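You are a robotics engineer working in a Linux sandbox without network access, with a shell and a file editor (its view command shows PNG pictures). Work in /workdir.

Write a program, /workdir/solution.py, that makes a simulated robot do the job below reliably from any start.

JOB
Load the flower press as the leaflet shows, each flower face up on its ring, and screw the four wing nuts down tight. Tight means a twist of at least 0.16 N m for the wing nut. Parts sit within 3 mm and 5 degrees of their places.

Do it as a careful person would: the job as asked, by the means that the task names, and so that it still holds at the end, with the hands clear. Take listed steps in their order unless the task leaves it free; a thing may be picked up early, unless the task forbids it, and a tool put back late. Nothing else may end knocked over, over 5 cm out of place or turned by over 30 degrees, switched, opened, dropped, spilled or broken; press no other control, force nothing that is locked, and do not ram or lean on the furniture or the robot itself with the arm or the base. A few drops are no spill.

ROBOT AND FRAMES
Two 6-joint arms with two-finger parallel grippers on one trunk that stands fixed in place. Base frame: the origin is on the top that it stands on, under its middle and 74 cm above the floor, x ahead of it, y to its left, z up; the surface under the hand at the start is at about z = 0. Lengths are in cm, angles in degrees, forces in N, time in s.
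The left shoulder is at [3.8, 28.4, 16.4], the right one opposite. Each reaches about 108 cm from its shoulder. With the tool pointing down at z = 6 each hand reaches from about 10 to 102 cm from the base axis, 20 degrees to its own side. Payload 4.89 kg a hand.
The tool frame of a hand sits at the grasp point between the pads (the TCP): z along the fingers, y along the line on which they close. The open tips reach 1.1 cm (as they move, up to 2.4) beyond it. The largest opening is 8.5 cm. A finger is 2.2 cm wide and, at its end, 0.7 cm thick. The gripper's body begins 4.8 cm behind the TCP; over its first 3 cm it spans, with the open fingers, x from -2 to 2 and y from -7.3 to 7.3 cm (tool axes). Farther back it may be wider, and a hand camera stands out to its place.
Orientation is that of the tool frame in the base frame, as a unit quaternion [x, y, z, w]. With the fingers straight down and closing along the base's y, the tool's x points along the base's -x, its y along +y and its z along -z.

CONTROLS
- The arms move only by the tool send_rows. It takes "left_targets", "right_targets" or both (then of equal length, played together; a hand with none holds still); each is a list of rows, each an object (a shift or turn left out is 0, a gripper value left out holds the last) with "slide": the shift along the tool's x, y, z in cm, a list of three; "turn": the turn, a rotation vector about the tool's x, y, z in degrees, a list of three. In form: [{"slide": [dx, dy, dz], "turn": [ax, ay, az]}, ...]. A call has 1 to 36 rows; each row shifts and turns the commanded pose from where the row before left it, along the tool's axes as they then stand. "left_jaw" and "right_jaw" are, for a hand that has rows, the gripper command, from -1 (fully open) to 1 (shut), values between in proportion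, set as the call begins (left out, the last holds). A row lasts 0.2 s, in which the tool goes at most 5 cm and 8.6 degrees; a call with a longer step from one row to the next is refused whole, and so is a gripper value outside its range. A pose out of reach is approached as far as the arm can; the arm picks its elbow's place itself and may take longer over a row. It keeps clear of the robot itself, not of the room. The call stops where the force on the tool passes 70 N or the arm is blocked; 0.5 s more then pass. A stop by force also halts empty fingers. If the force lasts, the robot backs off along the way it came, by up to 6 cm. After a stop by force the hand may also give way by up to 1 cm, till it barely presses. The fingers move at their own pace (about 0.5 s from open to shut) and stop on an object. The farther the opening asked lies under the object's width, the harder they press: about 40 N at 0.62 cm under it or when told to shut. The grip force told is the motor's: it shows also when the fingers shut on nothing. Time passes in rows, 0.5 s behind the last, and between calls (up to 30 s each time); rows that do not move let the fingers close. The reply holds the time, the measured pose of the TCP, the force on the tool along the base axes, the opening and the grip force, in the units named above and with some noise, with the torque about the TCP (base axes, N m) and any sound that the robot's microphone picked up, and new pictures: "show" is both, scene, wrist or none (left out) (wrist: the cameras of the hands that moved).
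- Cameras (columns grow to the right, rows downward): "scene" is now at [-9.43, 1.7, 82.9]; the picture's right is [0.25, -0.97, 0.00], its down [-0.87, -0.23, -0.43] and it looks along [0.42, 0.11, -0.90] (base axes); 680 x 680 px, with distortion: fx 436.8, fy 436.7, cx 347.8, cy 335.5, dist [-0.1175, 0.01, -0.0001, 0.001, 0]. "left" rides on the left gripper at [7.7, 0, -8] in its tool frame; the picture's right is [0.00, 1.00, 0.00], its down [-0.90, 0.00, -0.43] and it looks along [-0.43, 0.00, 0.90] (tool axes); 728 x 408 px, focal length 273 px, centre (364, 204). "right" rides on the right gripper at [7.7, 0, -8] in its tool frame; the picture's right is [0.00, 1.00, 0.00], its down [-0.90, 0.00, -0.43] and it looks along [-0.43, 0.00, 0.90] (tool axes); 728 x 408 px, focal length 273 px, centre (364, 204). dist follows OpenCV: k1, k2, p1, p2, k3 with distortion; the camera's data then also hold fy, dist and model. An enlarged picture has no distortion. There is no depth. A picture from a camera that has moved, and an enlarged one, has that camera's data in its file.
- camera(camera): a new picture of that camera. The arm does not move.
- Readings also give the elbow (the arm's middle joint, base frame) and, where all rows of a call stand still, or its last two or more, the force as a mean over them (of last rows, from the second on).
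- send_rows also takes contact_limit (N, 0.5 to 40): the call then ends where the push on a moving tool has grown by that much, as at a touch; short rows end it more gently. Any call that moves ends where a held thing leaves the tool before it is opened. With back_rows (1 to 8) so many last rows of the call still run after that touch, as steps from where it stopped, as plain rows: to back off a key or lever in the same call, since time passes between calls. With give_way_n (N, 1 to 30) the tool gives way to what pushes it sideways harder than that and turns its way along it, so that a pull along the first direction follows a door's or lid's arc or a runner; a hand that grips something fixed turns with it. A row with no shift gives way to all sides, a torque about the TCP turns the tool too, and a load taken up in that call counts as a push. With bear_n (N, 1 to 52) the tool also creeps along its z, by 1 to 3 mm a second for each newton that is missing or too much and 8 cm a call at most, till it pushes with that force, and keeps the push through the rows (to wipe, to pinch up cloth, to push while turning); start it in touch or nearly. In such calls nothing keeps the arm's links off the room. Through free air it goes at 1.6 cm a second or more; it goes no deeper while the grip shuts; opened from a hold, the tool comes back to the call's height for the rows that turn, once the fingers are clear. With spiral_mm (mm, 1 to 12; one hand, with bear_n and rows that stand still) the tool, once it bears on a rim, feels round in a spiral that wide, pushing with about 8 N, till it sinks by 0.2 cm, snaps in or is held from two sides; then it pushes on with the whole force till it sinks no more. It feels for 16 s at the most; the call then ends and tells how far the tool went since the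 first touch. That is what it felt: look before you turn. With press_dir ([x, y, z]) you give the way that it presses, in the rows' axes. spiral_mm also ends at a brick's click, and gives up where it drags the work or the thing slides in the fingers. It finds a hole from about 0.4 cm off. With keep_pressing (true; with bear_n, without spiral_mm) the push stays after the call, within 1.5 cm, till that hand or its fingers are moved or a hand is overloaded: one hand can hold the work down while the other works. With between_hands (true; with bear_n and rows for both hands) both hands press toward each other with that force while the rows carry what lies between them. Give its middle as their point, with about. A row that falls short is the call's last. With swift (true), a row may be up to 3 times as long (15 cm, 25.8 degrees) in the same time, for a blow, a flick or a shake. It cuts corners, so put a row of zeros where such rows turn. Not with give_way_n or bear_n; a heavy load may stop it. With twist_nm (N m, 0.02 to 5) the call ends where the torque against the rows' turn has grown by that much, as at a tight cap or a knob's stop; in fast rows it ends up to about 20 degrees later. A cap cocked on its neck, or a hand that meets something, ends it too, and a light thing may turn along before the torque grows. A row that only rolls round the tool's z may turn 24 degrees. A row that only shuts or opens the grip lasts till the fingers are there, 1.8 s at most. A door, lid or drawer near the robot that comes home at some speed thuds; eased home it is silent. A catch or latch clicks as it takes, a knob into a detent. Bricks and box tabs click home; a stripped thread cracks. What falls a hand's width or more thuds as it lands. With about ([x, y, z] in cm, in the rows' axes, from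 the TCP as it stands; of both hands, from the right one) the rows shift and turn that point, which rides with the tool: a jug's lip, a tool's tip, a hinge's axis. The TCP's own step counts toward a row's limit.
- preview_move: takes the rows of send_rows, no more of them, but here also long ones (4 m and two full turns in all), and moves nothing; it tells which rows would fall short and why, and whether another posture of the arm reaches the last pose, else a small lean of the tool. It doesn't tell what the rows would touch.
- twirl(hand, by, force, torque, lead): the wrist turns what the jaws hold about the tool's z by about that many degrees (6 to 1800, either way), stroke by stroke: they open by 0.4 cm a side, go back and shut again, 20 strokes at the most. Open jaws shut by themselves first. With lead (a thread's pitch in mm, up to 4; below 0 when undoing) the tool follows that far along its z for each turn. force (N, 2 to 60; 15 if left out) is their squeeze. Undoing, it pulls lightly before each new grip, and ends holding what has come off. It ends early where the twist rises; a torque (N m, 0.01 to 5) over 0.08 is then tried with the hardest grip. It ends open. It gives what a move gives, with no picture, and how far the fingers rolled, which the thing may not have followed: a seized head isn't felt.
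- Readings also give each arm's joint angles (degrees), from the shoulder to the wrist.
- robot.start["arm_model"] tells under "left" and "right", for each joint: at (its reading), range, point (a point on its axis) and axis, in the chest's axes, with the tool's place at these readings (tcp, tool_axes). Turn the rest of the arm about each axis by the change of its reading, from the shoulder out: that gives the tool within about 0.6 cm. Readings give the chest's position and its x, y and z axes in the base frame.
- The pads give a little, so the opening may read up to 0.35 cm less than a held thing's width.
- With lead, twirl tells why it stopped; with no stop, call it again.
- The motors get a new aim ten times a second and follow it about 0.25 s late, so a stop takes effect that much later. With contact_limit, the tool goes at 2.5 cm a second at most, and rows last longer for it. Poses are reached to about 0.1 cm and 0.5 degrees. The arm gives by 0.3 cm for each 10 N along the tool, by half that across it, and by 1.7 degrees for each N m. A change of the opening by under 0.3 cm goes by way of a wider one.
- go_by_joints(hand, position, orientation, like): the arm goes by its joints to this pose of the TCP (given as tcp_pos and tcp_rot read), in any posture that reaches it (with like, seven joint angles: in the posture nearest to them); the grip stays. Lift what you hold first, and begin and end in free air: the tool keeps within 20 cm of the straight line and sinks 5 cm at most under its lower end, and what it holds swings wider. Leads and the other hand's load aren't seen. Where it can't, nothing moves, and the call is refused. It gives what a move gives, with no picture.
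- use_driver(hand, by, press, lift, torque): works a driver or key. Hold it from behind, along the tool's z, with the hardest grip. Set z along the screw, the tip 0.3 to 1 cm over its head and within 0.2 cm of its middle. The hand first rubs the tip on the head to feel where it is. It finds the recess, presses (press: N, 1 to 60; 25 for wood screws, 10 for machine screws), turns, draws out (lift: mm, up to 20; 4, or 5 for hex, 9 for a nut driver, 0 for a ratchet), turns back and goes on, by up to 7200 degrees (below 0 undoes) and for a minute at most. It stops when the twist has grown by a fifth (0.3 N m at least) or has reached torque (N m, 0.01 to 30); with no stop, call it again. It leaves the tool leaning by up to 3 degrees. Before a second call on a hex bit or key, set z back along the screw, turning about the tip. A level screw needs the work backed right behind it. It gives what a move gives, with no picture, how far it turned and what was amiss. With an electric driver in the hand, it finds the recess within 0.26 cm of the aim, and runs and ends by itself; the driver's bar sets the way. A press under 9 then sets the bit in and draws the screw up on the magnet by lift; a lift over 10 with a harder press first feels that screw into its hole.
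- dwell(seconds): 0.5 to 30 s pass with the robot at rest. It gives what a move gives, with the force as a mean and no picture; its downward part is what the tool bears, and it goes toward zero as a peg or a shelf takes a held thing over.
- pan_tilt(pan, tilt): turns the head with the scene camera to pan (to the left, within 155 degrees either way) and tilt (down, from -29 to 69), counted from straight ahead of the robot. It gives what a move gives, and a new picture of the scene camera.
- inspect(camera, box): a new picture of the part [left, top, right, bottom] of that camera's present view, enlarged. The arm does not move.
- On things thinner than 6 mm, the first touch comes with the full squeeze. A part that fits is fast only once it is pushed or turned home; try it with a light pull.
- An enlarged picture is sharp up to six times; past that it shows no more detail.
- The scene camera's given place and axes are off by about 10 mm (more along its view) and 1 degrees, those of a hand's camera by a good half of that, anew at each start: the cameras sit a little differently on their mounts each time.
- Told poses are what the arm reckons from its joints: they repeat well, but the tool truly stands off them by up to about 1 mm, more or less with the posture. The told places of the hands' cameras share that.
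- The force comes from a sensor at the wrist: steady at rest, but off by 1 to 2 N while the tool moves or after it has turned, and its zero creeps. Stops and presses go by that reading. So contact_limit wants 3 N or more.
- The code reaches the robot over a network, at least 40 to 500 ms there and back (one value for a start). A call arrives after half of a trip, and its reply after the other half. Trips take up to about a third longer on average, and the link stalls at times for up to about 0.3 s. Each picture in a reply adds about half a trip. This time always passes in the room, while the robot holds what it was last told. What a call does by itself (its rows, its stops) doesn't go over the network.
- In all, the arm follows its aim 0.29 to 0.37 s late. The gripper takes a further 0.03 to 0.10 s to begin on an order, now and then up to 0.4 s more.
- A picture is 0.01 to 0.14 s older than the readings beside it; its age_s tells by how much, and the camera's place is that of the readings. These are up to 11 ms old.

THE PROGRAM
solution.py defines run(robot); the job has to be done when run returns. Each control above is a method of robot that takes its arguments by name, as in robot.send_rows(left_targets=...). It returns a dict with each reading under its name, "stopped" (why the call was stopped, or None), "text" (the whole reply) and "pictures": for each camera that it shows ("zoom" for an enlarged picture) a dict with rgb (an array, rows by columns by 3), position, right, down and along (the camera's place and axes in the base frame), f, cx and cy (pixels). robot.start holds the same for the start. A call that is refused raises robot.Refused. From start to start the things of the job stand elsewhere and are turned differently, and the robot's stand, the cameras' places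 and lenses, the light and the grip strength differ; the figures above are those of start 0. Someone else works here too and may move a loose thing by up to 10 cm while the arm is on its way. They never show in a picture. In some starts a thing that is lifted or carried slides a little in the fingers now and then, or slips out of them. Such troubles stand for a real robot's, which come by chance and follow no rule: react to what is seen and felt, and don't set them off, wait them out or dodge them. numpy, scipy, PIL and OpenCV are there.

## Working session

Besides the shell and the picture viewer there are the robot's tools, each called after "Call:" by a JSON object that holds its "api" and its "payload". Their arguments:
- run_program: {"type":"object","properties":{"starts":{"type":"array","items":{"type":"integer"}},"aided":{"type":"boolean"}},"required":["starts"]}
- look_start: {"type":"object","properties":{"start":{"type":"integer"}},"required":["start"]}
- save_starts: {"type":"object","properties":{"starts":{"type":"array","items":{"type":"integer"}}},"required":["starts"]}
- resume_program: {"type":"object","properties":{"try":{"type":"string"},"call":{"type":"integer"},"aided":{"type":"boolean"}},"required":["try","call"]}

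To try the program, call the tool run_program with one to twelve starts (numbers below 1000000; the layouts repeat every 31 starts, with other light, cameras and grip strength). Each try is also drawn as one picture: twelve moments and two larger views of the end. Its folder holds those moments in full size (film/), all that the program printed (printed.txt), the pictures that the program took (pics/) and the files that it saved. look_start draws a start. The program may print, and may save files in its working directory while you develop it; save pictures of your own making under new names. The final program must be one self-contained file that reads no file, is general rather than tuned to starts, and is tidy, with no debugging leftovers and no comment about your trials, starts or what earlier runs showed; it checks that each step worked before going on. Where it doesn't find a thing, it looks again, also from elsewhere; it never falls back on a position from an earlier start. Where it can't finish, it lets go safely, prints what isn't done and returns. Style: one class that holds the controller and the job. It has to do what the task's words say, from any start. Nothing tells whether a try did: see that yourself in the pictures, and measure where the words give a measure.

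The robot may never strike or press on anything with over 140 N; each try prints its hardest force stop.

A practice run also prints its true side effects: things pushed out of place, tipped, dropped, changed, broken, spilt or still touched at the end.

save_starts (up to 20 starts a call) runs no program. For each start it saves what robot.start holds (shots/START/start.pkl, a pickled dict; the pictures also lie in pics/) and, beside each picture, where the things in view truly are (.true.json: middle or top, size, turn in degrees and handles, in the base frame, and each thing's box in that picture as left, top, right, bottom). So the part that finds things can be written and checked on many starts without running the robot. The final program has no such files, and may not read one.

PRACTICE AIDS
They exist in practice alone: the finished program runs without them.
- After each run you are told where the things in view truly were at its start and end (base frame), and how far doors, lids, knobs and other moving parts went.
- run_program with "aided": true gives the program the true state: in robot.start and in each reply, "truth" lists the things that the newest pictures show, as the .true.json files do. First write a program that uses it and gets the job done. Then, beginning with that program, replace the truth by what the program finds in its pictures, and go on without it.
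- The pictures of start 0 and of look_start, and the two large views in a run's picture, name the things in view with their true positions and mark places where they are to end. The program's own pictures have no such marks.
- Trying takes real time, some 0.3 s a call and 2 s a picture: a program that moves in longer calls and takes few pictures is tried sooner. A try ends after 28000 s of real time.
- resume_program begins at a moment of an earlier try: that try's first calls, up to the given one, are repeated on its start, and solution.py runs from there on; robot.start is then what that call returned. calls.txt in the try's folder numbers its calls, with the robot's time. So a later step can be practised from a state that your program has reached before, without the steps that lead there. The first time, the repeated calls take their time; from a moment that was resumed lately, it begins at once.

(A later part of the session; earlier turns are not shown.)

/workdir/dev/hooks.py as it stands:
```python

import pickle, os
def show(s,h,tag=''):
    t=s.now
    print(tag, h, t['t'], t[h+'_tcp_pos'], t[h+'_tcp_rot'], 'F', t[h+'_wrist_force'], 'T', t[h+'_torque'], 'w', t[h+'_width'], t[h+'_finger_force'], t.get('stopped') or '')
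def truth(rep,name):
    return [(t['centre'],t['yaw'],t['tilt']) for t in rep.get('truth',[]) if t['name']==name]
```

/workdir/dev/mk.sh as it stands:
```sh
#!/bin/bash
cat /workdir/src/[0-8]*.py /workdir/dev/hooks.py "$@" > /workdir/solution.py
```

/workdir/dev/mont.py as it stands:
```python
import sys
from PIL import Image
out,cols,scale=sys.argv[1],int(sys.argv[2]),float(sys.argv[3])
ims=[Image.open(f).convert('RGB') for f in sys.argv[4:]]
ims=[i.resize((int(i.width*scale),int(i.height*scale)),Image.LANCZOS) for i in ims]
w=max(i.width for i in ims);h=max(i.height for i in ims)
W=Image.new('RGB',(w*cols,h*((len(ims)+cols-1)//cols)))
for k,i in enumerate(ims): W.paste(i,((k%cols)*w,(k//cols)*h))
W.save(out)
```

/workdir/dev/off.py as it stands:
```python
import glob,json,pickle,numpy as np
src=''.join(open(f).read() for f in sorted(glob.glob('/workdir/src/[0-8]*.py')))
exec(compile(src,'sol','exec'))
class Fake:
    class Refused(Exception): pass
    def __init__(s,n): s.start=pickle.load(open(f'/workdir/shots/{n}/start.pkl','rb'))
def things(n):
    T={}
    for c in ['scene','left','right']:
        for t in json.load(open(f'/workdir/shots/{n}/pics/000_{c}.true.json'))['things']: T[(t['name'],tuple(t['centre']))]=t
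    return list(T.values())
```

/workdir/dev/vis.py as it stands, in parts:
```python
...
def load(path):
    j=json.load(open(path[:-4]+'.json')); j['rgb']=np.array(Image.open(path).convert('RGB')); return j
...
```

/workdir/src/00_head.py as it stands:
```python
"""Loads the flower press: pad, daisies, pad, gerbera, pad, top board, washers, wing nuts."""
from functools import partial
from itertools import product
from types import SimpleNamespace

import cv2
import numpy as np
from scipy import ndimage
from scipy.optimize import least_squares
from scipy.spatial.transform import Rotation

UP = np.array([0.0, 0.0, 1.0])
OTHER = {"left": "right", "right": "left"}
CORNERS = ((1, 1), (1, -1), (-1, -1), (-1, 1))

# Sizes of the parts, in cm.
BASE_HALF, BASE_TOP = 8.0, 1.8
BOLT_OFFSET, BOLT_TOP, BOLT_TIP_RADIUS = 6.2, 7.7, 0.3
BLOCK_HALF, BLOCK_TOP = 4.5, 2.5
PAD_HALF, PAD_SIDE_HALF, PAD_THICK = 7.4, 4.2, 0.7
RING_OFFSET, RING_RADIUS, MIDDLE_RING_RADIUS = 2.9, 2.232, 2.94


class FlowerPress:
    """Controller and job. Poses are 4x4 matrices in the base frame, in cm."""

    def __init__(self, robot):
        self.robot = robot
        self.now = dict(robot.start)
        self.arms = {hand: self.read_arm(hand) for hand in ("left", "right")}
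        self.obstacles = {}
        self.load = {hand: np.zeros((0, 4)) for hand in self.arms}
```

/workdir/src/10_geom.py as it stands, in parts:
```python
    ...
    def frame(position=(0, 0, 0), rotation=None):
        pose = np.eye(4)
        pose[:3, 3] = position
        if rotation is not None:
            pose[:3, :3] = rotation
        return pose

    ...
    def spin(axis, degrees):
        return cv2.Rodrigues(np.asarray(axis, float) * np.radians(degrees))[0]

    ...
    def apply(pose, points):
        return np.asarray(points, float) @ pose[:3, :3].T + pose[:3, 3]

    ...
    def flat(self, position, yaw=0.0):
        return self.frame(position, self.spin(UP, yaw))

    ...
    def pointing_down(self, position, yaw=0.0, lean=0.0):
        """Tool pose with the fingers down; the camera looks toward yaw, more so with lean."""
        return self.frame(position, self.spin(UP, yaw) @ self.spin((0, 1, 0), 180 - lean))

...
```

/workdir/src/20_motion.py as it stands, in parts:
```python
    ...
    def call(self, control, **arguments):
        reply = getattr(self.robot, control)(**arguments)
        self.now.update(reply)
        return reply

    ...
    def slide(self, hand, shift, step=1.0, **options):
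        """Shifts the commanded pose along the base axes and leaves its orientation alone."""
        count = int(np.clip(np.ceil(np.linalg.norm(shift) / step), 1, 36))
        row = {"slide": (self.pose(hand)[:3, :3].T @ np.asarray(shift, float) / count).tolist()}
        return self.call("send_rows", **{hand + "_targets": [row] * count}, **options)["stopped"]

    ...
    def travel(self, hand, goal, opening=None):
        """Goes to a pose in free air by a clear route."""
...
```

Call:
{"api": "run_program", "payload": {"starts": [0], "aided": true}}

```text
start 0: the program crashed; ended at 102 s after 66 calls; force stops 0; side effects: none; picture: runs/010_start0/film.png
truly, at the start (base frame, cm): blotter pad middle [25.0, 32.4, 2.9], turned -75.0 degrees; blotter pad middle [25.8, 52.3, 2.9], turned -108.0 degrees; blotter pad middle [48.2, 42.5, 2.9], turned -101.0 degrees; daisy head middle [46.7, 19.1, 2.3], turned -91.0 degrees; daisy head middle [46.5, 11.9, 2.3], turned -91.0 degrees; daisy head middle [46.4, 4.7, 2.3], turned -91.0 degrees; daisy head middle [46.2, -2.5, 2.3], turned -91.0 degrees; gerbera head middle [46.1, -10.5, 2.3], turned -91.0 degrees; press top board middle [24.1, -7.6, 4.6], turned -68.0 degrees; washer middle [25.0, -22.2, 1.9], turned -90.0 degrees; washer middle [30.0, -22.2, 1.9], turned -90.0 degrees; washer middle [35.0, -22.2, 1.9], turned -90.0 degrees; washer middle [40.0, -22.2, 1.9], turned -90.0 degrees; wing nut middle [43.5, -34.9, 1.0], turned 174.0 degrees; wing nut middle [53.5, -26.6, 1.0], turned -13.0 degrees; wing nut middle [10.9, -22.8, 1.0], turned 160.0 degrees
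truly, at the end (base frame, cm): blotter pad middle [29.7, 13.3, 6.2], turned -2.0 degrees; blotter pad middle [31.8, 11.2, 5.4], turned -105.0 degrees; blotter pad middle [30.5, 13.3, 5.3], turned 84.0 degrees; daisy head middle [46.7, 19.1, 2.3], turned -91.0 degrees; daisy head middle [46.5, 11.9, 2.3], turned -91.0 degrees; daisy head middle [46.4, 4.7, 2.3], turned -91.0 degrees; daisy head middle [46.2, -2.5, 2.3], turned -91.0 degrees; gerbera head middle [46.1, -10.5, 2.3], turned -91.0 degrees; press top board middle [24.1, -7.6, 4.6], turned -68.0 degrees; washer middle [25.0, -22.2, 1.9], turned -90.0 degrees; washer middle [30.0, -22.2, 1.9], turned -90.0 degrees; washer middle [35.0, -22.2, 1.9], turned -90.0 degrees; washer middle [40.0, -22.2, 1.9], turned -90.0 degrees; wing nut middle [43.5, -34.9, 1.0], turned 174.0 degrees; wing nut middle [53.5, -26.6, 1.0], turned -13.0 degrees; wing nut middle [10.9, -22.8, 1.0], turned 160.0 degrees
20.7, 5.44] [0.956, 0.0, -0.007, 0.295] F [-0.6, -0.9, 1.1] T [0.18, -0.04, 0.04] w 2.24 0.0 
[([25.0, 32.4, 2.9], -75.0, 0), ([31.9, 11.7, 5.5], -101.0, 25), ([30.4, 13.7, 5.4], 89.0, 25)]
END [([25.0, 32.4, 2.9], -75.0, 0), ([31.9, 11.7, 5.5], -101.0, 25), ([30.4, 13.7, 5.4], 89.0, 25)]
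1.596738289425859 3 1
in left 77.8 [31.46, 34.16, 4.0] [0.733, -0.563, -0.234, 0.301] F [0.0, -0.8, 1.1] T [0.08, -0.05, -0.1] w 3.51 0.1 
raised left 80.5 [31.87, 34.21, 7.98] [0.667, -0.509, -0.329, 0.432] F [-0.3, -0.4, 0.1] T [-0.03, 0.02, -0.06] w 3.51 0.0 
closed left 81.8 [31.85, 34.21, 7.97] [0.668, -0.51, -0.329, 0.431] F [-0.4, -0.1, 0.7] T [-0.03, -0.08, -0.01] w 0.68 39.5 
up left 83.7 [31.76, 34.18, 16.04] [0.664, -0.512, -0.332, 0.432] F [0.2, -0.4, 0.0] T [-0.01, 0.01, -0.08] w 0.68 39.2 
[([23.8, 32.1, 12.4], -75.0, 24), ([31.9, 11.7, 5.5], -101.0, 25), ([30.4, 13.7, 5.4], 89.0, 25)]
hover left 86.7 [30.73, 19.73, 16.92] [0.84, 0.001, 0.0, 0.543] F [-0.3, 0.0, -0.7] T [-0.1, -0.02, 0.04] w 0.68 39.9 
[([30.8, 11.5, 13.2], 0.0, 25), ([31.9, 11.7, 5.5], -101.0, 25), ([30.4, 13.7, 5.4], 89.0, 25)]
low left 88.8 [30.7, 19.69, 10.3] [0.835, -0.002, 0.003, 0.55] F [-0.5, 0.7, 3.4] T [-0.31, -0.2, 0.04] w 0.83 40.5 
[([30.6, 10.8, 9.1], -1.0, 3), ([31.7, 11.2, 6.0], -102.0, 16), ([30.3, 13.2, 6.0], 85.0, 16)]
low left 90.0 [30.7, 19.73, 9.9] [0.838, 0.001, -0.002, 0.545] F [-1.2, 1.7, 3.5] T [-0.34, -0.21, 0.08] w 0.88 39.3 
[([30.5, 10.9, 8.5], -1.0, 6), ([31.8, 11.1, 5.3], -104.0, 22), ([30.4, 13.2, 5.2], 84.0, 22)]
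down left 94.5 [30.7, 20.68, 6.16] [0.953, 0.001, -0.003, 0.302] F [-0.2, -1.2, 0.6] T [0.15, 0.02, 0.01] w 2.21 0.1 
[([29.7, 13.3, 6.2], -2.0, 24), ([31.8, 11.2, 5.4], -105.0, 23), ([30.5, 13.3, 5.3], 84.0, 22)]
END [([29.7, 13.3, 6.2], -2.0, 24), ([31.8, 11.2, 5.4], -105.0, 23), ([30.5, 13.3, 5.3], 84.0, 22)]
Traceback (most recent call last):
  File "solution.py", line 407, in run
    s.travel(h,P,w); s.slide(h,[0,0,-8.5],step=.25,contact_limit=4); print(tilt,w,s.now['right_tcp_pos'],'model gap',s.clearance(h,[s.pose(h)]))
    ~~~~~~~~^^^^^^^
  File "solution.py", line 333, in travel
    raise RuntimeError(f"the {hand} hand has no clear way to {goal[:3, 3].round()}")
RuntimeError: the right hand has no clear way to [ 47. -52.   9.]
```

```bash
cd /workdir; R=runs/010_start0; head -17 $R/printed.txt; python3 dev/mont.py pics/m0.png 2 0.8 $(ls $R/pics/*right.png | tail -n +2 | head -4)
```

```text
1.4468386082022162 0 1
in left 11.7 [27.88, 58.67, 3.99] [0.913, -0.142, -0.06, 0.378] F [-0.1, -0.7, 0.2] T [0.05, 0.03, -0.02] w 3.51 0.1 
raised left 14.4 [27.94, 59.02, 7.97] [0.828, -0.134, -0.084, 0.538] F [-0.3, -0.5, 0.3] T [0.03, -0.03, 0.02] w 3.51 0.1 
closed left 15.8 [27.94, 59.02, 7.96] [0.828, -0.134, -0.084, 0.537] F [0.1, -0.3, 0.2] T [0.03, 0.01, -0.02] w 0.68 39.2 
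up left 17.6 [27.98, 59.04, 16.06] [0.828, -0.134, -0.084, 0.537] F [-1.1, -0.7, -0.6] T [-0.04, -0.04, 0.1] w 0.68 39.2 
[([25.0, 32.4, 2.9], -75.0, 0), ([25.5, 51.2, 12.4], -108.0, 24), ([48.2, 42.5, 2.9], -101.0, 0)]
hover left 21.4 [30.85, 19.67, 15.6] [0.838, 0.003, 0.001, 0.545] F [-0.1, 0.3, -0.4] T [-0.06, -0.01, 0.02] w 0.68 39.8 
[([25.0, 32.4, 2.9], -75.0, 0), ([31.0, 11.6, 11.9], -89.0, 24), ([48.2, 42.5, 2.9], -101.0, 0)]
low left 23.5 [30.62, 19.71, 8.83] [0.836, 0.002, 0.0, 0.549] F [0.3, 0.9, 3.8] T [-0.33, -0.03, 0.05] w 0.88 39.3 
[([25.0, 32.4, 2.9], -75.0, 0), ([30.8, 10.8, 7.9], -90.0, 1), ([48.2, 42.5, 2.9], -101.0, 0)]
low left 24.7 [30.71, 19.67, 8.46] [0.839, 0.0, 0.0, 0.545] F [-0.3, 0.8, 3.7] T [-0.35, 0.0, 0.09] w 0.88 40.0 
[([25.0, 32.4, 2.9], -75.0, 0), ([30.8, 10.9, 7.5], -90.0, 5), ([48.2, 42.5, 2.9], -101.0, 0)]
down left 29.3 [30.69, 20.71, 4.77] [0.954, -0.004, 0.0, 0.301] F [0.4, -0.9, 1.9] T [0.23, 0.08, -0.04] w 2.24 0.1 
[([25.0, 32.4, 2.9], -75.0, 0), ([30.8, 10.7, 5.8], -90.0, 30), ([48.2, 42.5, 2.9], -101.0, 0)]
END [([25.0, 32.4, 2.9], -75.0, 0), ([30.8, 10.7, 5.8], -90.0, 30), ([48.2, 42.5, 2.9], -101.0, 0)]
2.0207176607928976 2 1
in left 43.3 [46.94, 35.9, 3.95] [0.09, 0.92, 0.378, 0.039] F [0.4, -1.4, 0.3] T [0.09, 0.08, 0.04] w 3.56 0.1 
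```

View /workdir/pics/m0.png

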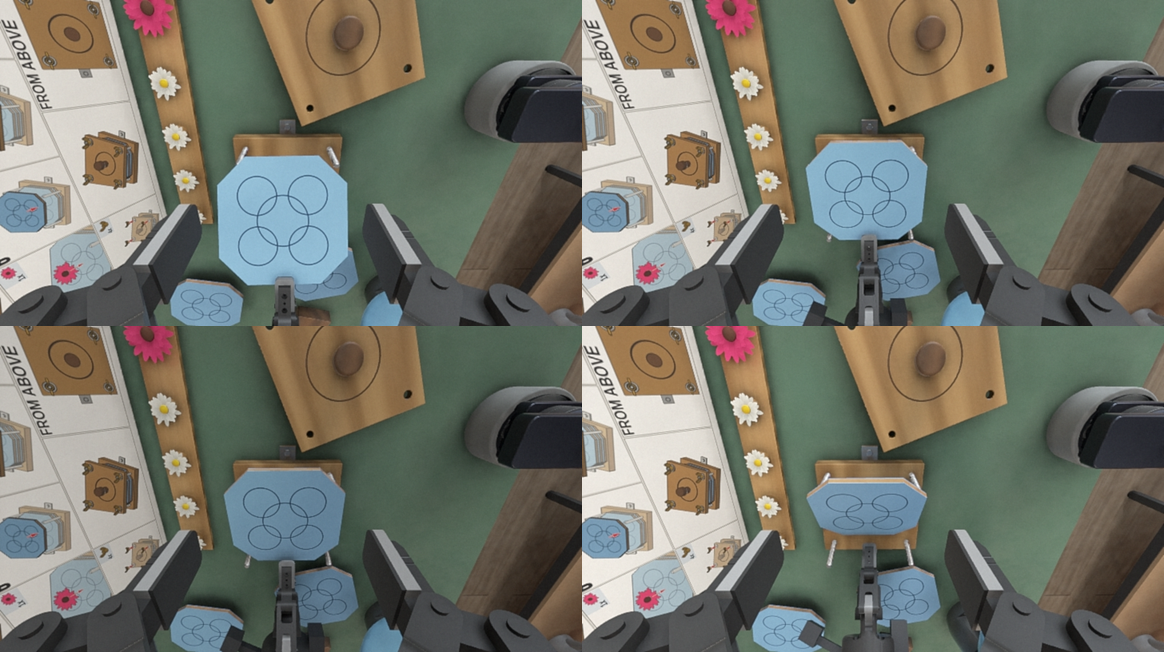

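```bash
cd /workdir
cat > dev/o2.py <<'EOF'
exec(open('/workdir/dev/off.py').read())
from collections import defaultdict
S=defaultdict(list)
for n in range(16):
    st=Fake(n).start
    for c in('scene','left','right'):
        p=st['pictures'][c]; rgb=cv2.GaussianBlur(p['rgb'].astype(np.float32),(0,0),.8)+3
        L=np.log(rgb); a=L[...,0]-L[...,1]; b=L[...,2]-L[...,1]
        m=(a<-.08)&(b<0.1)&(b-a<.3)&(rgb[...,1]>40)
        H,ea,eb=np.histogram2d(a[m],b[m],bins=[np.arange(-.8,0,.02),np.arange(-.6,.3,.02)]); H=ndimage.gaussian_filter(H,1); i,j=np.unravel_index(H.argmax(),H.shape); ta,tb=ea[i]+.01,eb[j]+.01
        tm=(abs(a-ta)<.04)&(abs(b-tb)<.04); tl=np.median(L[...,1][tm])
        S['table '+c].append((ta,tb,np.exp(tl)))
        for t in json.load(open(f'/workdir/shots/{n}/pics/000_{c}.true.json'))['things']:
            l,u,r,d=t['box']
            if c=='scene' and t['name'] not in('blotter pad','press top board'): continue
            if min(l,u)<=1 or r>=rgb.shape[1]-1 or d>=rgb.shape[0]-1: continue
            w,h=r-l,d-u; sl=(slice(u+h//5,d-h//5+1),slice(l+w//5,r-w//5+1))
            X=np.stack([a[sl]-ta,b[sl]-tb,L[...,1][sl]-tl],-1).reshape(-1,3)
            if t['name']=='wing nut': X=X[X[:,1]<np.percentile(X[:,1],30)]
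            if t['name']=='daisy head': S['heart'].append(np.median(X[X[:,1]<np.percentile(X[:,1],10)],0))
            S[t['name']].append(np.median(X,0))
for k,v in S.items():
    v=np.array(v); print(k,len(v),'  '.join(str(np.round(np.percentile(v[:,i],[0,10,50,90,100]),2)) for i in range(3)))
EOF
python3 dev/o2.py
```

```text
Traceback (most recent call last):
  File "/workdir/dev/o2.py", line 14, in <module>
    l,u,r,d=t['box']
            ~^^^^^^^
KeyError: 'box'
```

```bash
cd /workdir; sed -i "s/            l,u,r,d=t\['box'\]/            if 'box' not in t: continue\n            l,u,r,d=t['box']/" dev/o2.py; python3 dev/o2.py 2>&1 | grep -v Warn
```

```text
table scene 16 [-0.29 -0.25 -0.21 -0.17 -0.15]  [-0.25 -0.24 -0.17 -0.14 -0.13]  [ 92.24  94.76 112.65 127.04 136.61]
blotter pad 59 [-0.06 -0.06 -0.04 -0.03  0.07]  [0.22 0.29 0.31 0.34 0.34]  [0.24 0.29 0.33 0.42 0.46]
press top board 16 [0.43 0.44 0.44 0.45 0.46]  [-0.23 -0.22 -0.21 -0.2  -0.19]  [0.03 0.06 0.1  0.13 0.14]
table left 16 [-0.23 -0.23 -0.19 -0.16 -0.13]  [-0.25 -0.23 -0.19 -0.15 -0.15]  [ 85.89  95.53 100.32 116.62 131.71]
heart 89 [0.3  0.32 0.35 0.38 0.39]  [-1.08 -0.98 -0.82 -0.65 -0.56]  [0.26 0.33 0.41 0.48 0.57]
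daisy head 89 [0.2  0.21 0.22 0.25 0.26]  [0.07 0.08 0.1  0.12 0.14]  [0.37 0.42 0.55 0.61 0.66]
gerbera head 25 [1.21 1.24 1.28 1.33 1.36]  [0.57 0.6  0.64 0.66 0.67]  [-0.7  -0.68 -0.55 -0.46 -0.42]
table right 16 [-0.29 -0.24 -0.21 -0.19 -0.15]  [-0.23 -0.23 -0.17 -0.16 -0.13]  [ 94.64 107.44 121.8  131.37 136.83]
washer 17 [0.17 0.18 0.21 0.25 0.26]  [0.1  0.12 0.16 0.18 0.18]  [-0.04  0.06  0.27  0.59  0.63]
wing nut 30 [0.28 0.33 0.43 0.46 0.47]  [-1.37 -1.22 -0.79 -0.68 -0.56]  [-0.89 -0.73 -0.55 -0.37 -0.34]
leaflet 1 [0.22 0.22 0.22 0.22 0.22]  [0.14 0.14 0.14 0.14 0.14]  [0.6 0.6 0.6 0.6 0.6]
peg board 1 [0.42 0.42 0.42 0.42 0.42]  [-0.19 -0.19 -0.19 -0.19 -0.19]  [0.1 0.1 0.1 0.1 0.1]
```

```bash
cd /workdir; cat > src/30_vision.py <<'EOF'
    # ------------------------------------------------------------ pictures

    @staticmethod
    def log_colours(rgb):
        return np.log(cv2.GaussianBlur(rgb.astype(np.float32), (0, 0), 0.6) + 3)

    def balance_colours(self, camera, picture):
        """Takes a camera's colour cast from the green table top."""
        logs = self.log_colours(picture["rgb"])
        red, blue = logs[..., 0] - logs[..., 1], logs[..., 2] - logs[..., 1]
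        green = (red < -0.08) & (blue < 0.1) & (blue - red < 0.25) & (logs[..., 1] > 3.7)
        if green.mean() > 0.05:
            self.casts[camera] = np.array([np.median(red[green]), np.median(blue[green])]) - TABLE_COLOUR

    def told_pose(self, picture):
        axes = np.array([picture["right"], picture["down"], picture["along"]]).T
        return self.frame(picture["position"], Rotation.from_matrix(axes).as_matrix())

    def view(self, camera, picture):
        """A picture with its camera's corrected pose; layers are lightness, redness and blueness."""
        logs = self.log_colours(picture["rgb"])
        layers = np.dstack([logs.mean(axis=2), logs[..., 0] - logs[..., 1] - self.casts[camera][0],
                            logs[..., 2] - logs[..., 1] - self.casts[camera][1]]).astype(np.float32)
        told = self.told_pose(picture)
        return SimpleNamespace(camera=camera, layers=layers, told=told, pose=told @ self.corrections[camera],
                               f=picture["f"], centre=np.array([picture["cx"], picture["cy"]]) - 0.5,
                               lens=picture.get("dist", (0, 0))[:2])

    def look(self, camera):
        return self.view(camera, self.call("camera", camera=camera)["pictures"][camera])

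    def camera_pose(self, hand):
        return self.pose(hand) @ self.mounts[hand] @ self.corrections[hand]

    def zoom(self, hand, middle, radius):
        """An enlarged picture of what lies within radius of a point."""
        picture = self.robot.start["pictures"][hand]
        size = np.array(picture["rgb"].shape[1::-1])
        x, y, depth = self.apply(np.linalg.inv(self.camera_pose(hand)), middle)
        centre = np.array([x, y]) * picture["f"] / depth + (picture["cx"], picture["cy"])
        half = size / size[1] * np.clip(picture["f"] * radius / depth, size[1] / 12, size[1] / 2)
        centre = np.clip(centre, half, size - half)
        box = [int(round(value)) for value in (*(centre - half), *(centre + half))]
        return self.view(hand, self.call("inspect", camera=hand, box=box)["pictures"]["zoom"])

    def project(self, view, points):
        local = self.apply(np.linalg.inv(view.pose), points)
        plane = local[..., :2] / np.maximum(local[..., 2:], 1e-3)
        square = np.minimum((plane ** 2).sum(axis=-1, keepdims=True), 2.5)
        return view.f * plane * (1 + view.lens[0] * square + view.lens[1] * square ** 2) + view.centre

    def sample(self, view, points):
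        """The layers at a 2-D array of places; nan outside the picture."""
        pixels = np.clip(self.project(view, points), -9, 9999).astype(np.float32)
        return cv2.remap(view.layers, pixels[..., 0], pixels[..., 1], cv2.INTER_LINEAR,
                         borderMode=cv2.BORDER_CONSTANT, borderValue=(np.nan,) * 3)

    def chart(self, view, pose, half, cell):
        """The picture laid out on the xy plane of pose, with a mask for each colour."""
        steps = np.arange(-round(half / cell), round(half / cell) + 1) * cell
        local = np.stack([*np.meshgrid(steps, steps, indexing="ij"), np.zeros((len(steps),) * 2)], axis=-1)
        places = self.apply(pose, local)
        layers = self.sample(view, places)
        light, red, blue = layers.transpose(2, 0, 1)
        return SimpleNamespace(
            pose=pose, cell=cell, places=places, seen=np.isfinite(light), light=np.nan_to_num(light, nan=4.5),
            green=(red < -0.1) & (blue < -0.03) & (blue > -0.45) & (blue - red < 0.22),
            blue=(red < -0.1) & (blue - red >= 0.22),
            wood=(red > 0.1) & (red < 0.38) & (blue < -0.2) & (blue > -0.58),
            brown=(red >= 0.3) & (blue < -0.12) & (blue > -0.7),
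            yellow=(blue <= -0.58) & (red < 0.4),
            pink=(red > 0.65) & (blue > 0.1),
            grey=(np.abs(red) < 0.11) & (blue > -0.17) & (blue < 0.13))

    def table_chart(self, view, height):
        """A coarse chart of what a picture shows of the level at that height."""
        axis, camera = view.pose[:3, 2], view.pose[:3, 3]
        middle = camera + axis * (camera[2] - height) / max(-axis[2], 0.5)
        return self.chart(view, self.flat((*middle[:2], height)), min(1.3 * camera[2], 62), 0.16)

    @staticmethod
    def grid(chart, half):
        steps = np.arange(-round(half / chart.cell), round(half / chart.cell) + 1) * chart.cell
        return np.meshgrid(steps, steps, indexing="ij")

    @staticmethod
    def cover(mask, shape):
        """For each cell, the mean of mask under a shape centred there."""
        return cv2.filter2D(mask.astype(np.float32), -1, shape.astype(np.float32) / shape.sum(),
                            borderType=cv2.BORDER_CONSTANT)

    def band(self, chart, mask, inner, outer):
        radius = np.hypot(*self.grid(chart, outer))
        return self.cover(mask, (radius >= inner) & (radius <= outer))

    @staticmethod
    def peaks(chart, score, least, apart):
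        """Cells of the best scores, no two nearer than apart."""
        score, found = score.copy(), []
        while score.max() > least and len(found) < 10:
            cell = np.unravel_index(score.argmax(), score.shape)
            found.append(cell)
            score[np.linalg.norm(chart.places - chart.places[cell], axis=2) < apart] = -np.inf
        return found

    def best_turns(self, chart, score_at, half, turns, least, apart):
        """Poses where score_at(x, y), given a turned grid, is best."""
        x, y = self.grid(chart, half)
        scores = np.array([score_at(x * np.cos(a) + y * np.sin(a), y * np.cos(a) - x * np.sin(a))
                           for a in np.radians(turns)])
        return [self.frame(chart.places[cell], chart.pose[:3, :3] @ self.spin(UP, turns[scores[:, *cell].argmax()]))
                for cell in self.peaks(chart, scores.max(axis=0), least, apart)]

    @staticmethod
    def dark_lines(chart):
        size = int(0.4 / chart.cell) * 2 + 1
        closed = cv2.morphologyEx(chart.light, cv2.MORPH_CLOSE, np.ones((size, size), np.uint8))
        return np.clip((closed - chart.light - 0.04) / 0.12, 0, 1)

    # ------------------------------------------------------- model fitting

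    @staticmethod
    def circles(centres, radius, mix, kind, count=36):
        """Model curve. mix weighs the layers; kind is a dark 'line', or an 'edge' that rises outward."""
        angles = np.linspace(0, 2 * np.pi, count, endpoint=False)
        normals = np.c_[np.cos(angles), np.sin(angles), np.zeros(count)]
        points = np.vstack([np.asarray(centre, float) + radius * normals for centre in centres])
        return SimpleNamespace(points=points, normals=np.tile(normals, (len(centres), 1)), mix=mix, kind=kind)

    def square(self, half, span, mix):
        side = np.c_[np.full(20, half), np.linspace(-span, span, 20), np.zeros(20)]
        turns = [self.spin(UP, 90 * k).T for k in range(4)]
        return SimpleNamespace(points=np.vstack([side @ turn for turn in turns]), mix=mix, kind="edge",
                               normals=np.vstack([np.tile(turn[0], (20, 1)) for turn in turns]))

    def make_models(self):
        """Curves that each part shows, in the frame of the middle of its upper face."""
        corners = np.c_[CORNERS, np.zeros(4)]
        return {
            "pad": [self.circles(corners * RING_OFFSET, RING_RADIUS, LIGHT, "line"),
                    self.circles([ORIGIN], MIDDLE_RING_RADIUS, LIGHT, "line")],
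            "board": [self.circles([ORIGIN], BOARD_RING_RADIUS, LIGHT, "line", 72),
                      self.square(BOARD_HALF, 7.2, (0, -1, 0))],
            "base": [self.square(BASE_HALF, 7.2, (0, -1, 0))],
        }

    def trace(self, view, model, pose, reach):
        """Searches across a model's curves; gives their points, normals and the rays to what was found."""
        steps = np.linspace(-reach, reach, 41)
        step, points, normals, rays = steps[1] - steps[0], [], [], []
        pixel = np.linalg.norm(pose[:3, 3] - view.pose[:3, 3]) / view.f
        for curve in model:
            profiles = self.sample(view, self.apply(
                pose, curve.points[:, None] + steps[:, None] * curve.normals[:, None])) @ np.array(curve.mix, float)
            seen = np.isfinite(profiles).all(axis=1)
            if not seen.any():
                continue
            order, blur = (2, max(0.05, pixel)) if curve.kind == "line" else (1, pixel)
            response = ndimage.gaussian_filter1d(profiles[seen], max(1.0, blur / step), axis=1, order=order,
                                                 mode="nearest")
            best = response[:, 1:-1].argmax(axis=1) + 1
            before, peak, after = (response[np.arange(len(best)), best + k] for k in (-1, 0, 1))
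            offset = steps[best] + step * np.clip((before - after) / np.minimum(
                2 * (before - 2 * peak + after), -1e-9), -1, 1)
            strong = peak > max(0.3 * np.percentile(peak, 70), 0)
            points.append(curve.points[seen][strong])
            normals.append(curve.normals[seen][strong])
            found = self.apply(pose, points[-1] + offset[strong, None] * normals[-1])
            rays.append(self.apply(np.linalg.inv(view.pose), found))
        return [np.vstack(part + [np.zeros((0, 3))]) for part in (points, normals, rays)]

    def misfit(self, traced, camera, pose):
        """How far each traced point lies off its curve, in cm."""
        points, normals, rays = traced
        local = np.linalg.inv(pose) @ camera
        rays = rays @ local[:3, :3].T
        hits = local[:3, 3] + rays * ((points[:, 2] - local[2, 3]) / rays[:, 2])[:, None]
        return ((hits - points) * normals).sum(axis=1)

    def nudged(self, pose, change):
        """pose after a shift (cm) and a turn (degrees) along its own axes."""
        return pose @ self.frame(change[:3], cv2.Rodrigues(np.radians(change[3:6]))[0])

    def fit(self, views, name, pose, free=LEVEL, reaches=(0.7, 0.4, 0.2, 0.15)):
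        """Fits a model's pose to pictures; also gives the share of its curves that was found there."""
        model, free = self.models[name], np.eye(6)[list(free)]
        for reach in reaches:
            traces = [self.trace(view, model, pose, reach) for view in views]
            if sum(len(traced[0]) for traced in traces) < 12:
                return pose, 0.0

            def errors(change):
                moved = self.nudged(pose, change @ free)
                return np.concatenate([self.misfit(traced, view.pose, moved) for traced, view in zip(traces, views)])

            solved = least_squares(errors, np.zeros(len(free)), loss="cauchy", f_scale=reach / 6, max_nfev=25)
            pose = self.nudged(pose, solved.x @ free)
        total = len(views) * sum(len(curve.points) for curve in model)
        return pose, (np.abs(solved.fun) < reaches[-1] / 3).sum() / total

    def solve_correction(self, views, name, poses):
        """The camera's offset from its told pose that makes all pictures agree on one place of a part."""
        traces = [self.trace(view, self.models[name], pose, 0.2) for view, pose in zip(views, poses)]
        level = np.eye(6)[list(LEVEL)]

        def errors(change):
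            correction, pose = self.nudged(np.eye(4), change[:6]), self.nudged(poses[0], change[6:] @ level)
            return np.concatenate([self.misfit(traced, view.told @ correction, pose)
                                   for traced, view in zip(traces, views)] + [change[:6] * 0.02])

        change = np.zeros(9)
        for scale in (0.5, 0.05):
            solved = least_squares(errors, change, loss="soft_l1", f_scale=scale)
            change = solved.x
        return self.nudged(np.eye(4), change[:6]), np.median(np.abs(solved.fun))

EOF
cat > src/35_find.py <<'EOF'
    # ------------------------------------------------------------- finders

    def find_pads(self, view, height=BLOCK_TOP + PAD_THICK):
        """Poses of the upper faces of pads that lie near that height."""
        chart = self.table_chart(view, height)
        blue = self.band(chart, chart.blue, 0, 6.5) > 0.55
        lines = cv2.GaussianBlur(self.dark_lines(chart), (0, 0), 1.0)

        def score(x, y):
            rings = np.abs(np.hypot(np.abs(x) - RING_OFFSET, np.abs(y) - RING_OFFSET) - RING_RADIUS) < 0.15
            return (self.cover(lines, rings) - self.cover(lines, np.hypot(x, y) < 6)) * blue

        fits = [self.fit([view], "pad", pose) for pose in self.best_turns(chart, score, 6, range(0, 90, 6), 0.08, 9)]
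        return [pose for pose, share in fits if share > 0.55]

    def find_boards(self, view, height=BLOCK_TOP + BOARD_THICK):
        chart = self.table_chart(view, height)
        lines = self.dark_lines(chart)
        ring = self.band(chart, lines, BOARD_RING_RADIUS - 0.2, BOARD_RING_RADIUS + 0.2)
        score = (ring - self.band(chart, lines, 4.7, 6)) * (self.band(chart, chart.wood, 4.7, 7.5) > 0.6)
        fits = []
        for cell in self.peaks(chart, score, 0.12, 9):
            near = self.chart(view, self.flat(chart.places[cell]), 11.5, 0.16)
            x, y = self.grid(near, 11.5)
            turns = np.radians(np.arange(0, 90, 2))
            inside = [near.wood[np.maximum(np.abs(x * np.cos(a) + y * np.sin(a)),
                                           np.abs(y * np.cos(a) - x * np.sin(a))) < BOARD_HALF].mean() for a in turns]
            fits.append(self.fit([view], "board", self.flat(chart.places[cell], np.degrees(turns[np.argmax(inside)]))))
        return [pose for pose, share in fits if share > 0.5]

    def find_bases(self, view):
        chart = self.table_chart(view, BASE_TOP)
        plain = self.band(chart, self.dark_lines(chart), 0, 4.5) < 0.03

        def score(x, y):
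            size = np.maximum(np.abs(x), np.abs(y))
            return plain * (self.cover(chart.wood, size < BASE_HALF - 0.3)
                            + self.cover(chart.green, (size > BASE_HALF + 0.5) & (size < BASE_HALF + 1.5)) / 2)

        poses = self.best_turns(chart, score, 13.5, range(-45, 45, 4), 1.1, 12)
        fits = [self.fit([view], "base", pose, reaches=(1.0, 0.6, 0.4, 0.3)) for pose in poses]
        return [pose for pose, share in fits if share > 0.4]

    @staticmethod
    def paper(chart):
        """Mask of the leaflet with its drawings, and of the wall."""
        bright = chart.grey & (chart.light > np.median(chart.light[chart.green]) + 0.1 if chart.green.any() else True)
        labels, _ = ndimage.label(ndimage.binary_closing(bright, iterations=int(0.35 / chart.cell)))
        large = np.bincount(labels.ravel()) * chart.cell ** 2 > 80
        large[0] = False
        rest, _ = ndimage.label(~large[labels] & chart.seen)
        table = np.bincount(rest.ravel(), chart.green.ravel()) * chart.cell ** 2 > 15
        table[0] = False
        return ~table[rest] & chart.seen

    def find_daisies(self, view, height=FLOWER_TOP):
        chart = self.table_chart(view, height)
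        score = np.minimum(self.band(chart, chart.yellow, 0, 0.4), self.band(chart, chart.grey, 0.85, 1.4))
        score -= self.band(chart, chart.grey, 2.3, 3.0) + self.paper(chart)
        return [self.flat(chart.places[cell]) for cell in self.peaks(chart, score, 0.45, 3)]

    def find_gerberas(self, view, height=FLOWER_TOP):
        chart = self.table_chart(view, height)
        score = self.band(chart, chart.pink, 1.0, 2.3) - self.band(chart, chart.pink, 3.0, 3.6) - self.paper(chart)
        return [self.flat(chart.places[cell]) for cell in self.peaks(chart, score, 0.6, 4)]

    def find_washers(self, view, height=WASHER_TOP):
        chart = self.table_chart(view, height)
        metal = chart.seen & ~(chart.wood | chart.green | chart.brown | chart.yellow | chart.blue | chart.pink)
        score = (self.band(chart, metal, 0.6, 1.05) - self.band(chart, metal, 1.45, 1.9)
                 - 0.6 * self.band(chart, metal | chart.yellow, 0, 0.25) - self.paper(chart))
        return [self.flat(chart.places[cell]) for cell in self.peaks(chart, score, 0.55, 2.2)]

    def find_nuts(self, view, height=BOSS_HEIGHT):
        chart = self.table_chart(view, height)
        brass = chart.yellow & ~self.paper(chart) & (self.band(chart, chart.grey, 0, 1.5) < 0.45)
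        labels, count = ndimage.label(ndimage.binary_dilation(brass, iterations=2))
        poses = []
        for label in range(1, count + 1):
            places = chart.places[brass & (labels == label)]
            if 1.0 < len(places) * chart.cell ** 2 < 9:
                wings = np.linalg.eigh(np.cov(places[:, :2].T))[1][:, 1]
                poses.append(self.flat(places.mean(axis=0), np.degrees(np.arctan2(wings[1], wings[0]))))
        return poses

EOF
python3 - <<'EOF'
t=open('src/00_head.py').read()
t=t.replace("OTHER =","ORIGIN = (0.0, 0.0, 0.0)\nOTHER =")
t=t.replace("\n\n\nclass","""
BOARD_HALF, BOARD_THICK, BOARD_RING_RADIUS = 8.0, 1.2, 4.09
FLOWER_TOP = 2.5
WASHER_TOP = 2.0
BOSS_HEIGHT = 1.0

# Colours are log(red / green) and log(blue / green).
TABLE_COLOUR = (-0.21, -0.16)
LIGHT = (1, 0, 0)
# Which of x, y, z and the turns about them a fit may change.
LEVEL, FLOATING, FREE = (0, 1, 5), (0, 1, 2, 5), range(6)


class""")
t=t.rstrip('\n')+'''
        pictures = robot.start["pictures"]
        self.mounts = {hand: np.linalg.inv(self.pose(hand)) @ self.told_pose(pictures[hand]) for hand in self.arms}
        self.corrections = {camera: np.eye(4) for camera in pictures}
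        self.casts = {camera: np.zeros(2) for camera in pictures}
        for camera, picture in pictures.items():
            self.balance_colours(camera, picture)
        self.models = self.make_models()

'''
open('src/00_head.py','w').write(t)
EOF
cat >> src/20_motion.py <<'EOF'
    def viewpoint(self, hand, target, height, yaw=0.0, slant=0.0):
        """Tool pose that puts the camera at a height, looking at target, slant degrees off the vertical."""
        axes = self.spin(UP, yaw) @ self.spin((0, 1, 0), 180 - slant) @ self.spin(UP, 90).T @ self.spin(UP, 180)
        position = np.asarray(target, float) - axes[:, 2] * (height - target[2]) / -axes[2, 2]
        return self.frame(position, axes) @ np.linalg.inv(self.mounts[hand] @ self.corrections[hand])

EOF
cat > dev/e6.py <<'EOF'
def run(robot):
    s=FlowerPress(robot)
    p=robot.start['pictures']['scene']; c=p['position']-p['along']*p['position'][2]/p['along'][2]; print(c.round(1))
    for h in ('left','right'): s.slide(h,[0,0,40-s.pose(h)[2,3]],step=4)
    for h,dx,dy in (('right',0,-45),('left',2,32),('left',-12,32),('left',None,0),('right',2,-6),('right',-16,-22),('right',0,-45)):
        if dx is None: s.travel(h,s.pointing_down([20,85,30],45)); continue
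        s.travel(h,s.viewpoint(h,c+[dx,dy,0],45,0,0)); s.look(h)
    s.travel(h,s.pointing_down([20,-85,30],-45)); s.look('scene')
EOF
dev/mk.sh dev/e6.py; cat > dev/o3.py <<'EOF'
exec(open('/workdir/dev/off.py').read())
s=FlowerPress(Fake(0)); print(s.mounts['left'].round(2)); print(s.viewpoint('left',[30,30,0],45,0,0).round(2))
EOF
python3 dev/o3.py
```

```text
[[ 0.   -0.9  -0.43  7.75]
 [ 1.    0.   -0.    0.07]
 [ 0.   -0.43  0.9  -7.9 ]
 [ 0.    0.    0.    1.  ]]
[[-0.9   0.   -0.43 33.59]
 [ 0.    1.    0.   29.94]
 [ 0.43  0.   -0.9  34.53]
 [ 0.    0.    0.    1.  ]]
```

```bash
cd /workdir; sed -i 's/@ self.spin(UP, 90).T @ self.spin(UP, 180)/@ self.spin(UP, 90)/' src/20_motion.py; dev/mk.sh dev/e6.py
```

```text
(no output)
```

Call:
{"api": "run_program", "payload": {"starts": [5,7,11,12]}}

```text
start 5: the program ran to its end; ended at 32 s after 17 calls; force stops 0; side effects: none; picture: runs/011_start5/film.png
truly, at the start (base frame, cm): blotter pad middle [15.4, 21.7, 2.9], turned -102.0 degrees; blotter pad middle [25.7, 46.0, 2.9], turned -118.0 degrees; blotter pad middle [53.2, 28.7, 2.9], turned -83.0 degrees; daisy head middle [46.0, 13.8, 2.3], turned -90.0 degrees; daisy head middle [46.0, 6.6, 2.3], turned -90.0 degrees; daisy head middle [46.0, -0.6, 2.3], turned -90.0 degrees; daisy head middle [46.0, -7.8, 2.3], turned -90.0 degrees; gerbera head middle [46.0, -15.8, 2.3], turned -90.0 degrees; press top board middle [32.2, -13.5, 4.6], turned -101.0 degrees; washer middle [28.7, -31.7, 1.9], turned -93.0 degrees; washer middle [33.7, -32.0, 1.9], turned -93.0 degrees; washer middle [38.7, -32.2, 1.9], turned -93.0 degrees; washer middle [43.7, -32.4, 1.9], turned -93.0 degrees; wing nut middle [42.4, -38.4,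 1.8], turned -129.0 degrees; wing nut middle [18.8, 0.4, 1.0], turned 38.0 degrees; wing nut middle [11.2, -17.4, 1.0], turned -125.0 degrees
truly, at the end (base frame, cm): blotter pad middle [15.4, 21.7, 2.9], turned -102.0 degrees; blotter pad middle [25.7, 46.0, 2.9], turned -118.0 degrees; blotter pad middle [53.2, 28.7, 2.9], turned -83.0 degrees; daisy head middle [46.0, 13.8, 2.3], turned -90.0 degrees; daisy head middle [46.0, 6.6, 2.3], turned -90.0 degrees; daisy head middle [46.0, -0.6, 2.3], turned -90.0 degrees; daisy head middle [46.0, -7.8, 2.3], turned -90.0 degrees; gerbera head middle [46.0, -15.8, 2.3], turned -90.0 degrees; press top board middle [32.2, -13.5, 4.6], turned -101.0 degrees; washer middle [28.7, -31.7, 1.9], turned -93.0 degrees; washer middle [33.7, -32.0, 1.9], turned -93.0 degrees; washer middle [38.7, -32.2, 1.9], turned -93.0 degrees; washer middle [43.7, -32.4, 1.9], turned -93.0 degrees; wing nut middle [42.4, -38.4, 1.8], turned -129.0 degrees; wing nut middle [18.8, 0.4, 1.0], turned 38.0 degrees; wing nut middle [11.2, -17.4, 1.0], turned -125.0 degrees
[32.5  7.6  0. ]

start 7: the program ran to its end; ended at 27 s after 17 calls; force stops 0; side effects: none; picture: runs/011_start7/film.png
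truly, at the start (base frame, cm): blotter pad middle [26.7, 30.3, 2.9], turned -96.0 degrees; blotter pad middle [24.9, 52.6, 2.9], turned -90.0 degrees; blotter pad middle [51.8, 39.8, 2.9], turned -58.0 degrees; daisy head middle [44.7, 24.8, 2.3], turned -84.0 degrees; daisy head middle [45.5, 17.6, 2.3], turned -84.0 degrees; daisy head middle [46.2, 10.5, 2.3], turned -84.0 degrees; daisy head middle [46.9, 3.3, 2.3], turned -84.0 degrees; gerbera head middle [47.7, -4.6, 2.3], turned -84.0 degrees; press top board middle [22.7, -6.9, 4.6], turned -89.0 degrees; washer middle [24.1, -31.1, 1.9], turned -57.0 degrees; washer middle [28.3, -28.4, 1.9], turned -57.0 degrees; washer middle [32.5, -25.7, 1.9], turned -57.0 degrees; washer middle [36.7, -23.0, 1.9], turned -57.0 degrees; wing nut middle [39.2, -5.5, 1.0], turned -97.0 degrees; wing nut middle [33.4, -29.9, 1.8], turned -139.0 degrees; wing nut middle [46.4, -22.7, 1.0], turned -86.0 degrees
truly, at the end (base frame, cm): blotter pad middle [26.7, 30.3, 2.9], turned -96.0 degrees; blotter pad middle [24.9, 52.6, 2.9], turned -90.0 degrees; blotter pad middle [51.8, 39.8, 2.9], turned -58.0 degrees; daisy head middle [44.7, 24.8, 2.3], turned -84.0 degrees; daisy head middle [45.5, 17.6, 2.3], turned -84.0 degrees; daisy head middle [46.2, 10.5, 2.3], turned -84.0 degrees; daisy head middle [46.9, 3.3, 2.3], turned -84.0 degrees; gerbera head middle [47.7, -4.6, 2.3], turned -84.0 degrees; press top board middle [22.7, -6.9, 4.6], turned -89.0 degrees; washer middle [24.1, -31.1, 1.9], turned -57.0 degrees; washer middle [28.3, -28.4, 1.9], turned -57.0 degrees; washer middle [32.5, -25.7, 1.9], turned -57.0 degrees; washer middle [36.7, -23.0, 1.9], turned -57.0 degrees; wing nut middle [39.2, -5.5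, 1.0], turned -97.0 degrees; wing nut middle [33.4, -29.9, 1.8], turned -139.0 degrees; wing nut middle [46.4, -22.7, 1.0], turned -86.0 degrees
[46.1 19.   0. ]

start 11: the program ran to its end; ended at 29 s after 17 calls; force stops 0; side effects: none; picture: runs/011_start11/film.png
truly, at the start (base frame, cm): blotter pad middle [24.1, -1.5, 2.9], turned -59.0 degrees; blotter pad middle [15.8, 19.8, 2.9], turned -102.0 degrees; blotter pad middle [46.9, 8.6, 2.9], turned -61.0 degrees; daisy head middle [46.2, -7.4, 2.3], turned -89.0 degrees; daisy head middle [46.3, -14.6, 2.3], turned -89.0 degrees; daisy head middle [46.4, -21.8, 2.3], turned -89.0 degrees; daisy head middle [46.5, -29.0, 2.3], turned -89.0 degrees; gerbera head middle [46.5, -37.0, 2.3], turned -89.0 degrees; press top board middle [30.4, -35.5, 4.6], turned -94.0 degrees; washer middle [25.8, -55.8, 1.9], turned -91.0 degrees; washer middle [30.8, -55.9, 1.9], turned -91.0 degrees; washer middle [35.8, -56.0, 1.9], turned -91.0 degrees; washer middle [40.8, -56.1, 1.9], turned -91.0 degrees; wing nut middle [17.0, -29.2, 1.0], turned -36.0 degrees; wing nut middle [20.7, -48.6, 1.0], turned 29.0 degrees; wing nut middle [43.2, -48.6, 1.0], turned -83.0 degrees
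truly, at the end (base frame, cm): blotter pad middle [24.1, -1.5, 2.9], turned -59.0 degrees; blotter pad middle [15.8, 19.8, 2.9], turned -102.0 degrees; blotter pad middle [46.9, 8.6, 2.9], turned -61.0 degrees; daisy head middle [46.2, -7.4, 2.3], turned -89.0 degrees; daisy head middle [46.3, -14.6, 2.3], turned -89.0 degrees; daisy head middle [46.4, -21.8, 2.3], turned -89.0 degrees; daisy head middle [46.5, -29.0, 2.3], turned -89.0 degrees; gerbera head middle [46.5, -37.0, 2.3], turned -89.0 degrees; press top board middle [30.4, -35.5, 4.6], turned -94.0 degrees; washer middle [30.8, -55.9, 1.9], turned -91.0 degrees; washer middle [35.8, -56.0, 1.9], turned -91.0 degrees; washer middle [40.8, -56.1, 1.9], turned -91.0 degrees; wing nut middle [17.0, -29.2, 1.0], turned -36.0 degrees; wing nut middle [43.2, -48.6, 1.0], turned -83.0 degrees; wing nut middle [54.4, -55.0, 1.0], turned 107.0 degrees; short rose middle [18.3, -119.0, 5.5], turned 110.0 degrees
[ 28.3 -11.1   0. ]

start 12: the program ran to its end; ended at 33 s after 17 calls; force stops 0; side effects: none; picture: runs/011_start12/film.png
truly, at the start (base frame, cm): blotter pad middle [18.8, 18.3, 2.9], turned -69.0 degrees; blotter pad middle [29.5, 43.1, 2.9], turned -88.0 degrees; blotter pad middle [48.3, 29.8, 2.9], turned -82.0 degrees; daisy head middle [46.0, 13.8, 2.3], turned -90.0 degrees; daisy head middle [46.0, 6.6, 2.3], turned -90.0 degrees; daisy head middle [46.0, -0.6, 2.3], turned -90.0 degrees; daisy head middle [46.0, -7.8, 2.3], turned -90.0 degrees; gerbera head middle [46.0, -15.8, 2.3], turned -90.0 degrees; press top board middle [31.9, -17.5, 4.6], turned -97.0 degrees; washer middle [28.3, -32.8, 1.9], turned -99.0 degrees; washer middle [33.2, -33.5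, 1.9], turned -99.0 degrees; washer middle [38.1, -34.3, 1.9], turned -99.0 degrees; wing nut middle [10.0, -7.2, 1.0], turned -81.0 degrees; wing nut middle [7.1, -21.1, 1.0], turned -127.0 degrees; wing nut middle [54.9, -40.0, 1.0], turned 151.0 degrees; wing nut middle [45.4, -27.1, 1.0], turned 53.0 degrees
truly, at the end (base frame, cm): blotter pad middle [18.8, 18.3, 2.9], turned -69.0 degrees; blotter pad middle [29.5, 43.1, 2.9], turned -88.0 degrees; blotter pad middle [48.3, 29.8, 2.9], turned -82.0 degrees; daisy head middle [46.0, 13.8, 2.3], turned -90.0 degrees; daisy head middle [46.0, 6.6, 2.3], turned -90.0 degrees; daisy head middle [46.0, -0.6, 2.3], turned -90.0 degrees; daisy head middle [46.0, -7.8, 2.3], turned -90.0 degrees; gerbera head middle [46.0, -15.8, 2.3], turned -90.0 degrees; press top board middle [31.9, -17.5, 4.6], turned -97.0 degrees; washer middle [23.3, -32.0, 1.9], turned -99.0 degrees; washer middle [28.3, -32.8, 1.9], turned -99.0 degrees; washer middle [33.2, -33.5, 1.9], turned -99.0 degrees; washer middle [38.1, -34.3, 1.9], turned -99.0 degrees; wing nut middle [10.0, -7.2, 1.0], turned -81.0 degrees; wing nut middle [7.1, -21.1, 1.0], turned -127.0 degrees; wing nut middle [54.9, -40.0, 1.0], turned 151.0 degrees
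[28.7  4.8  0. ]
```

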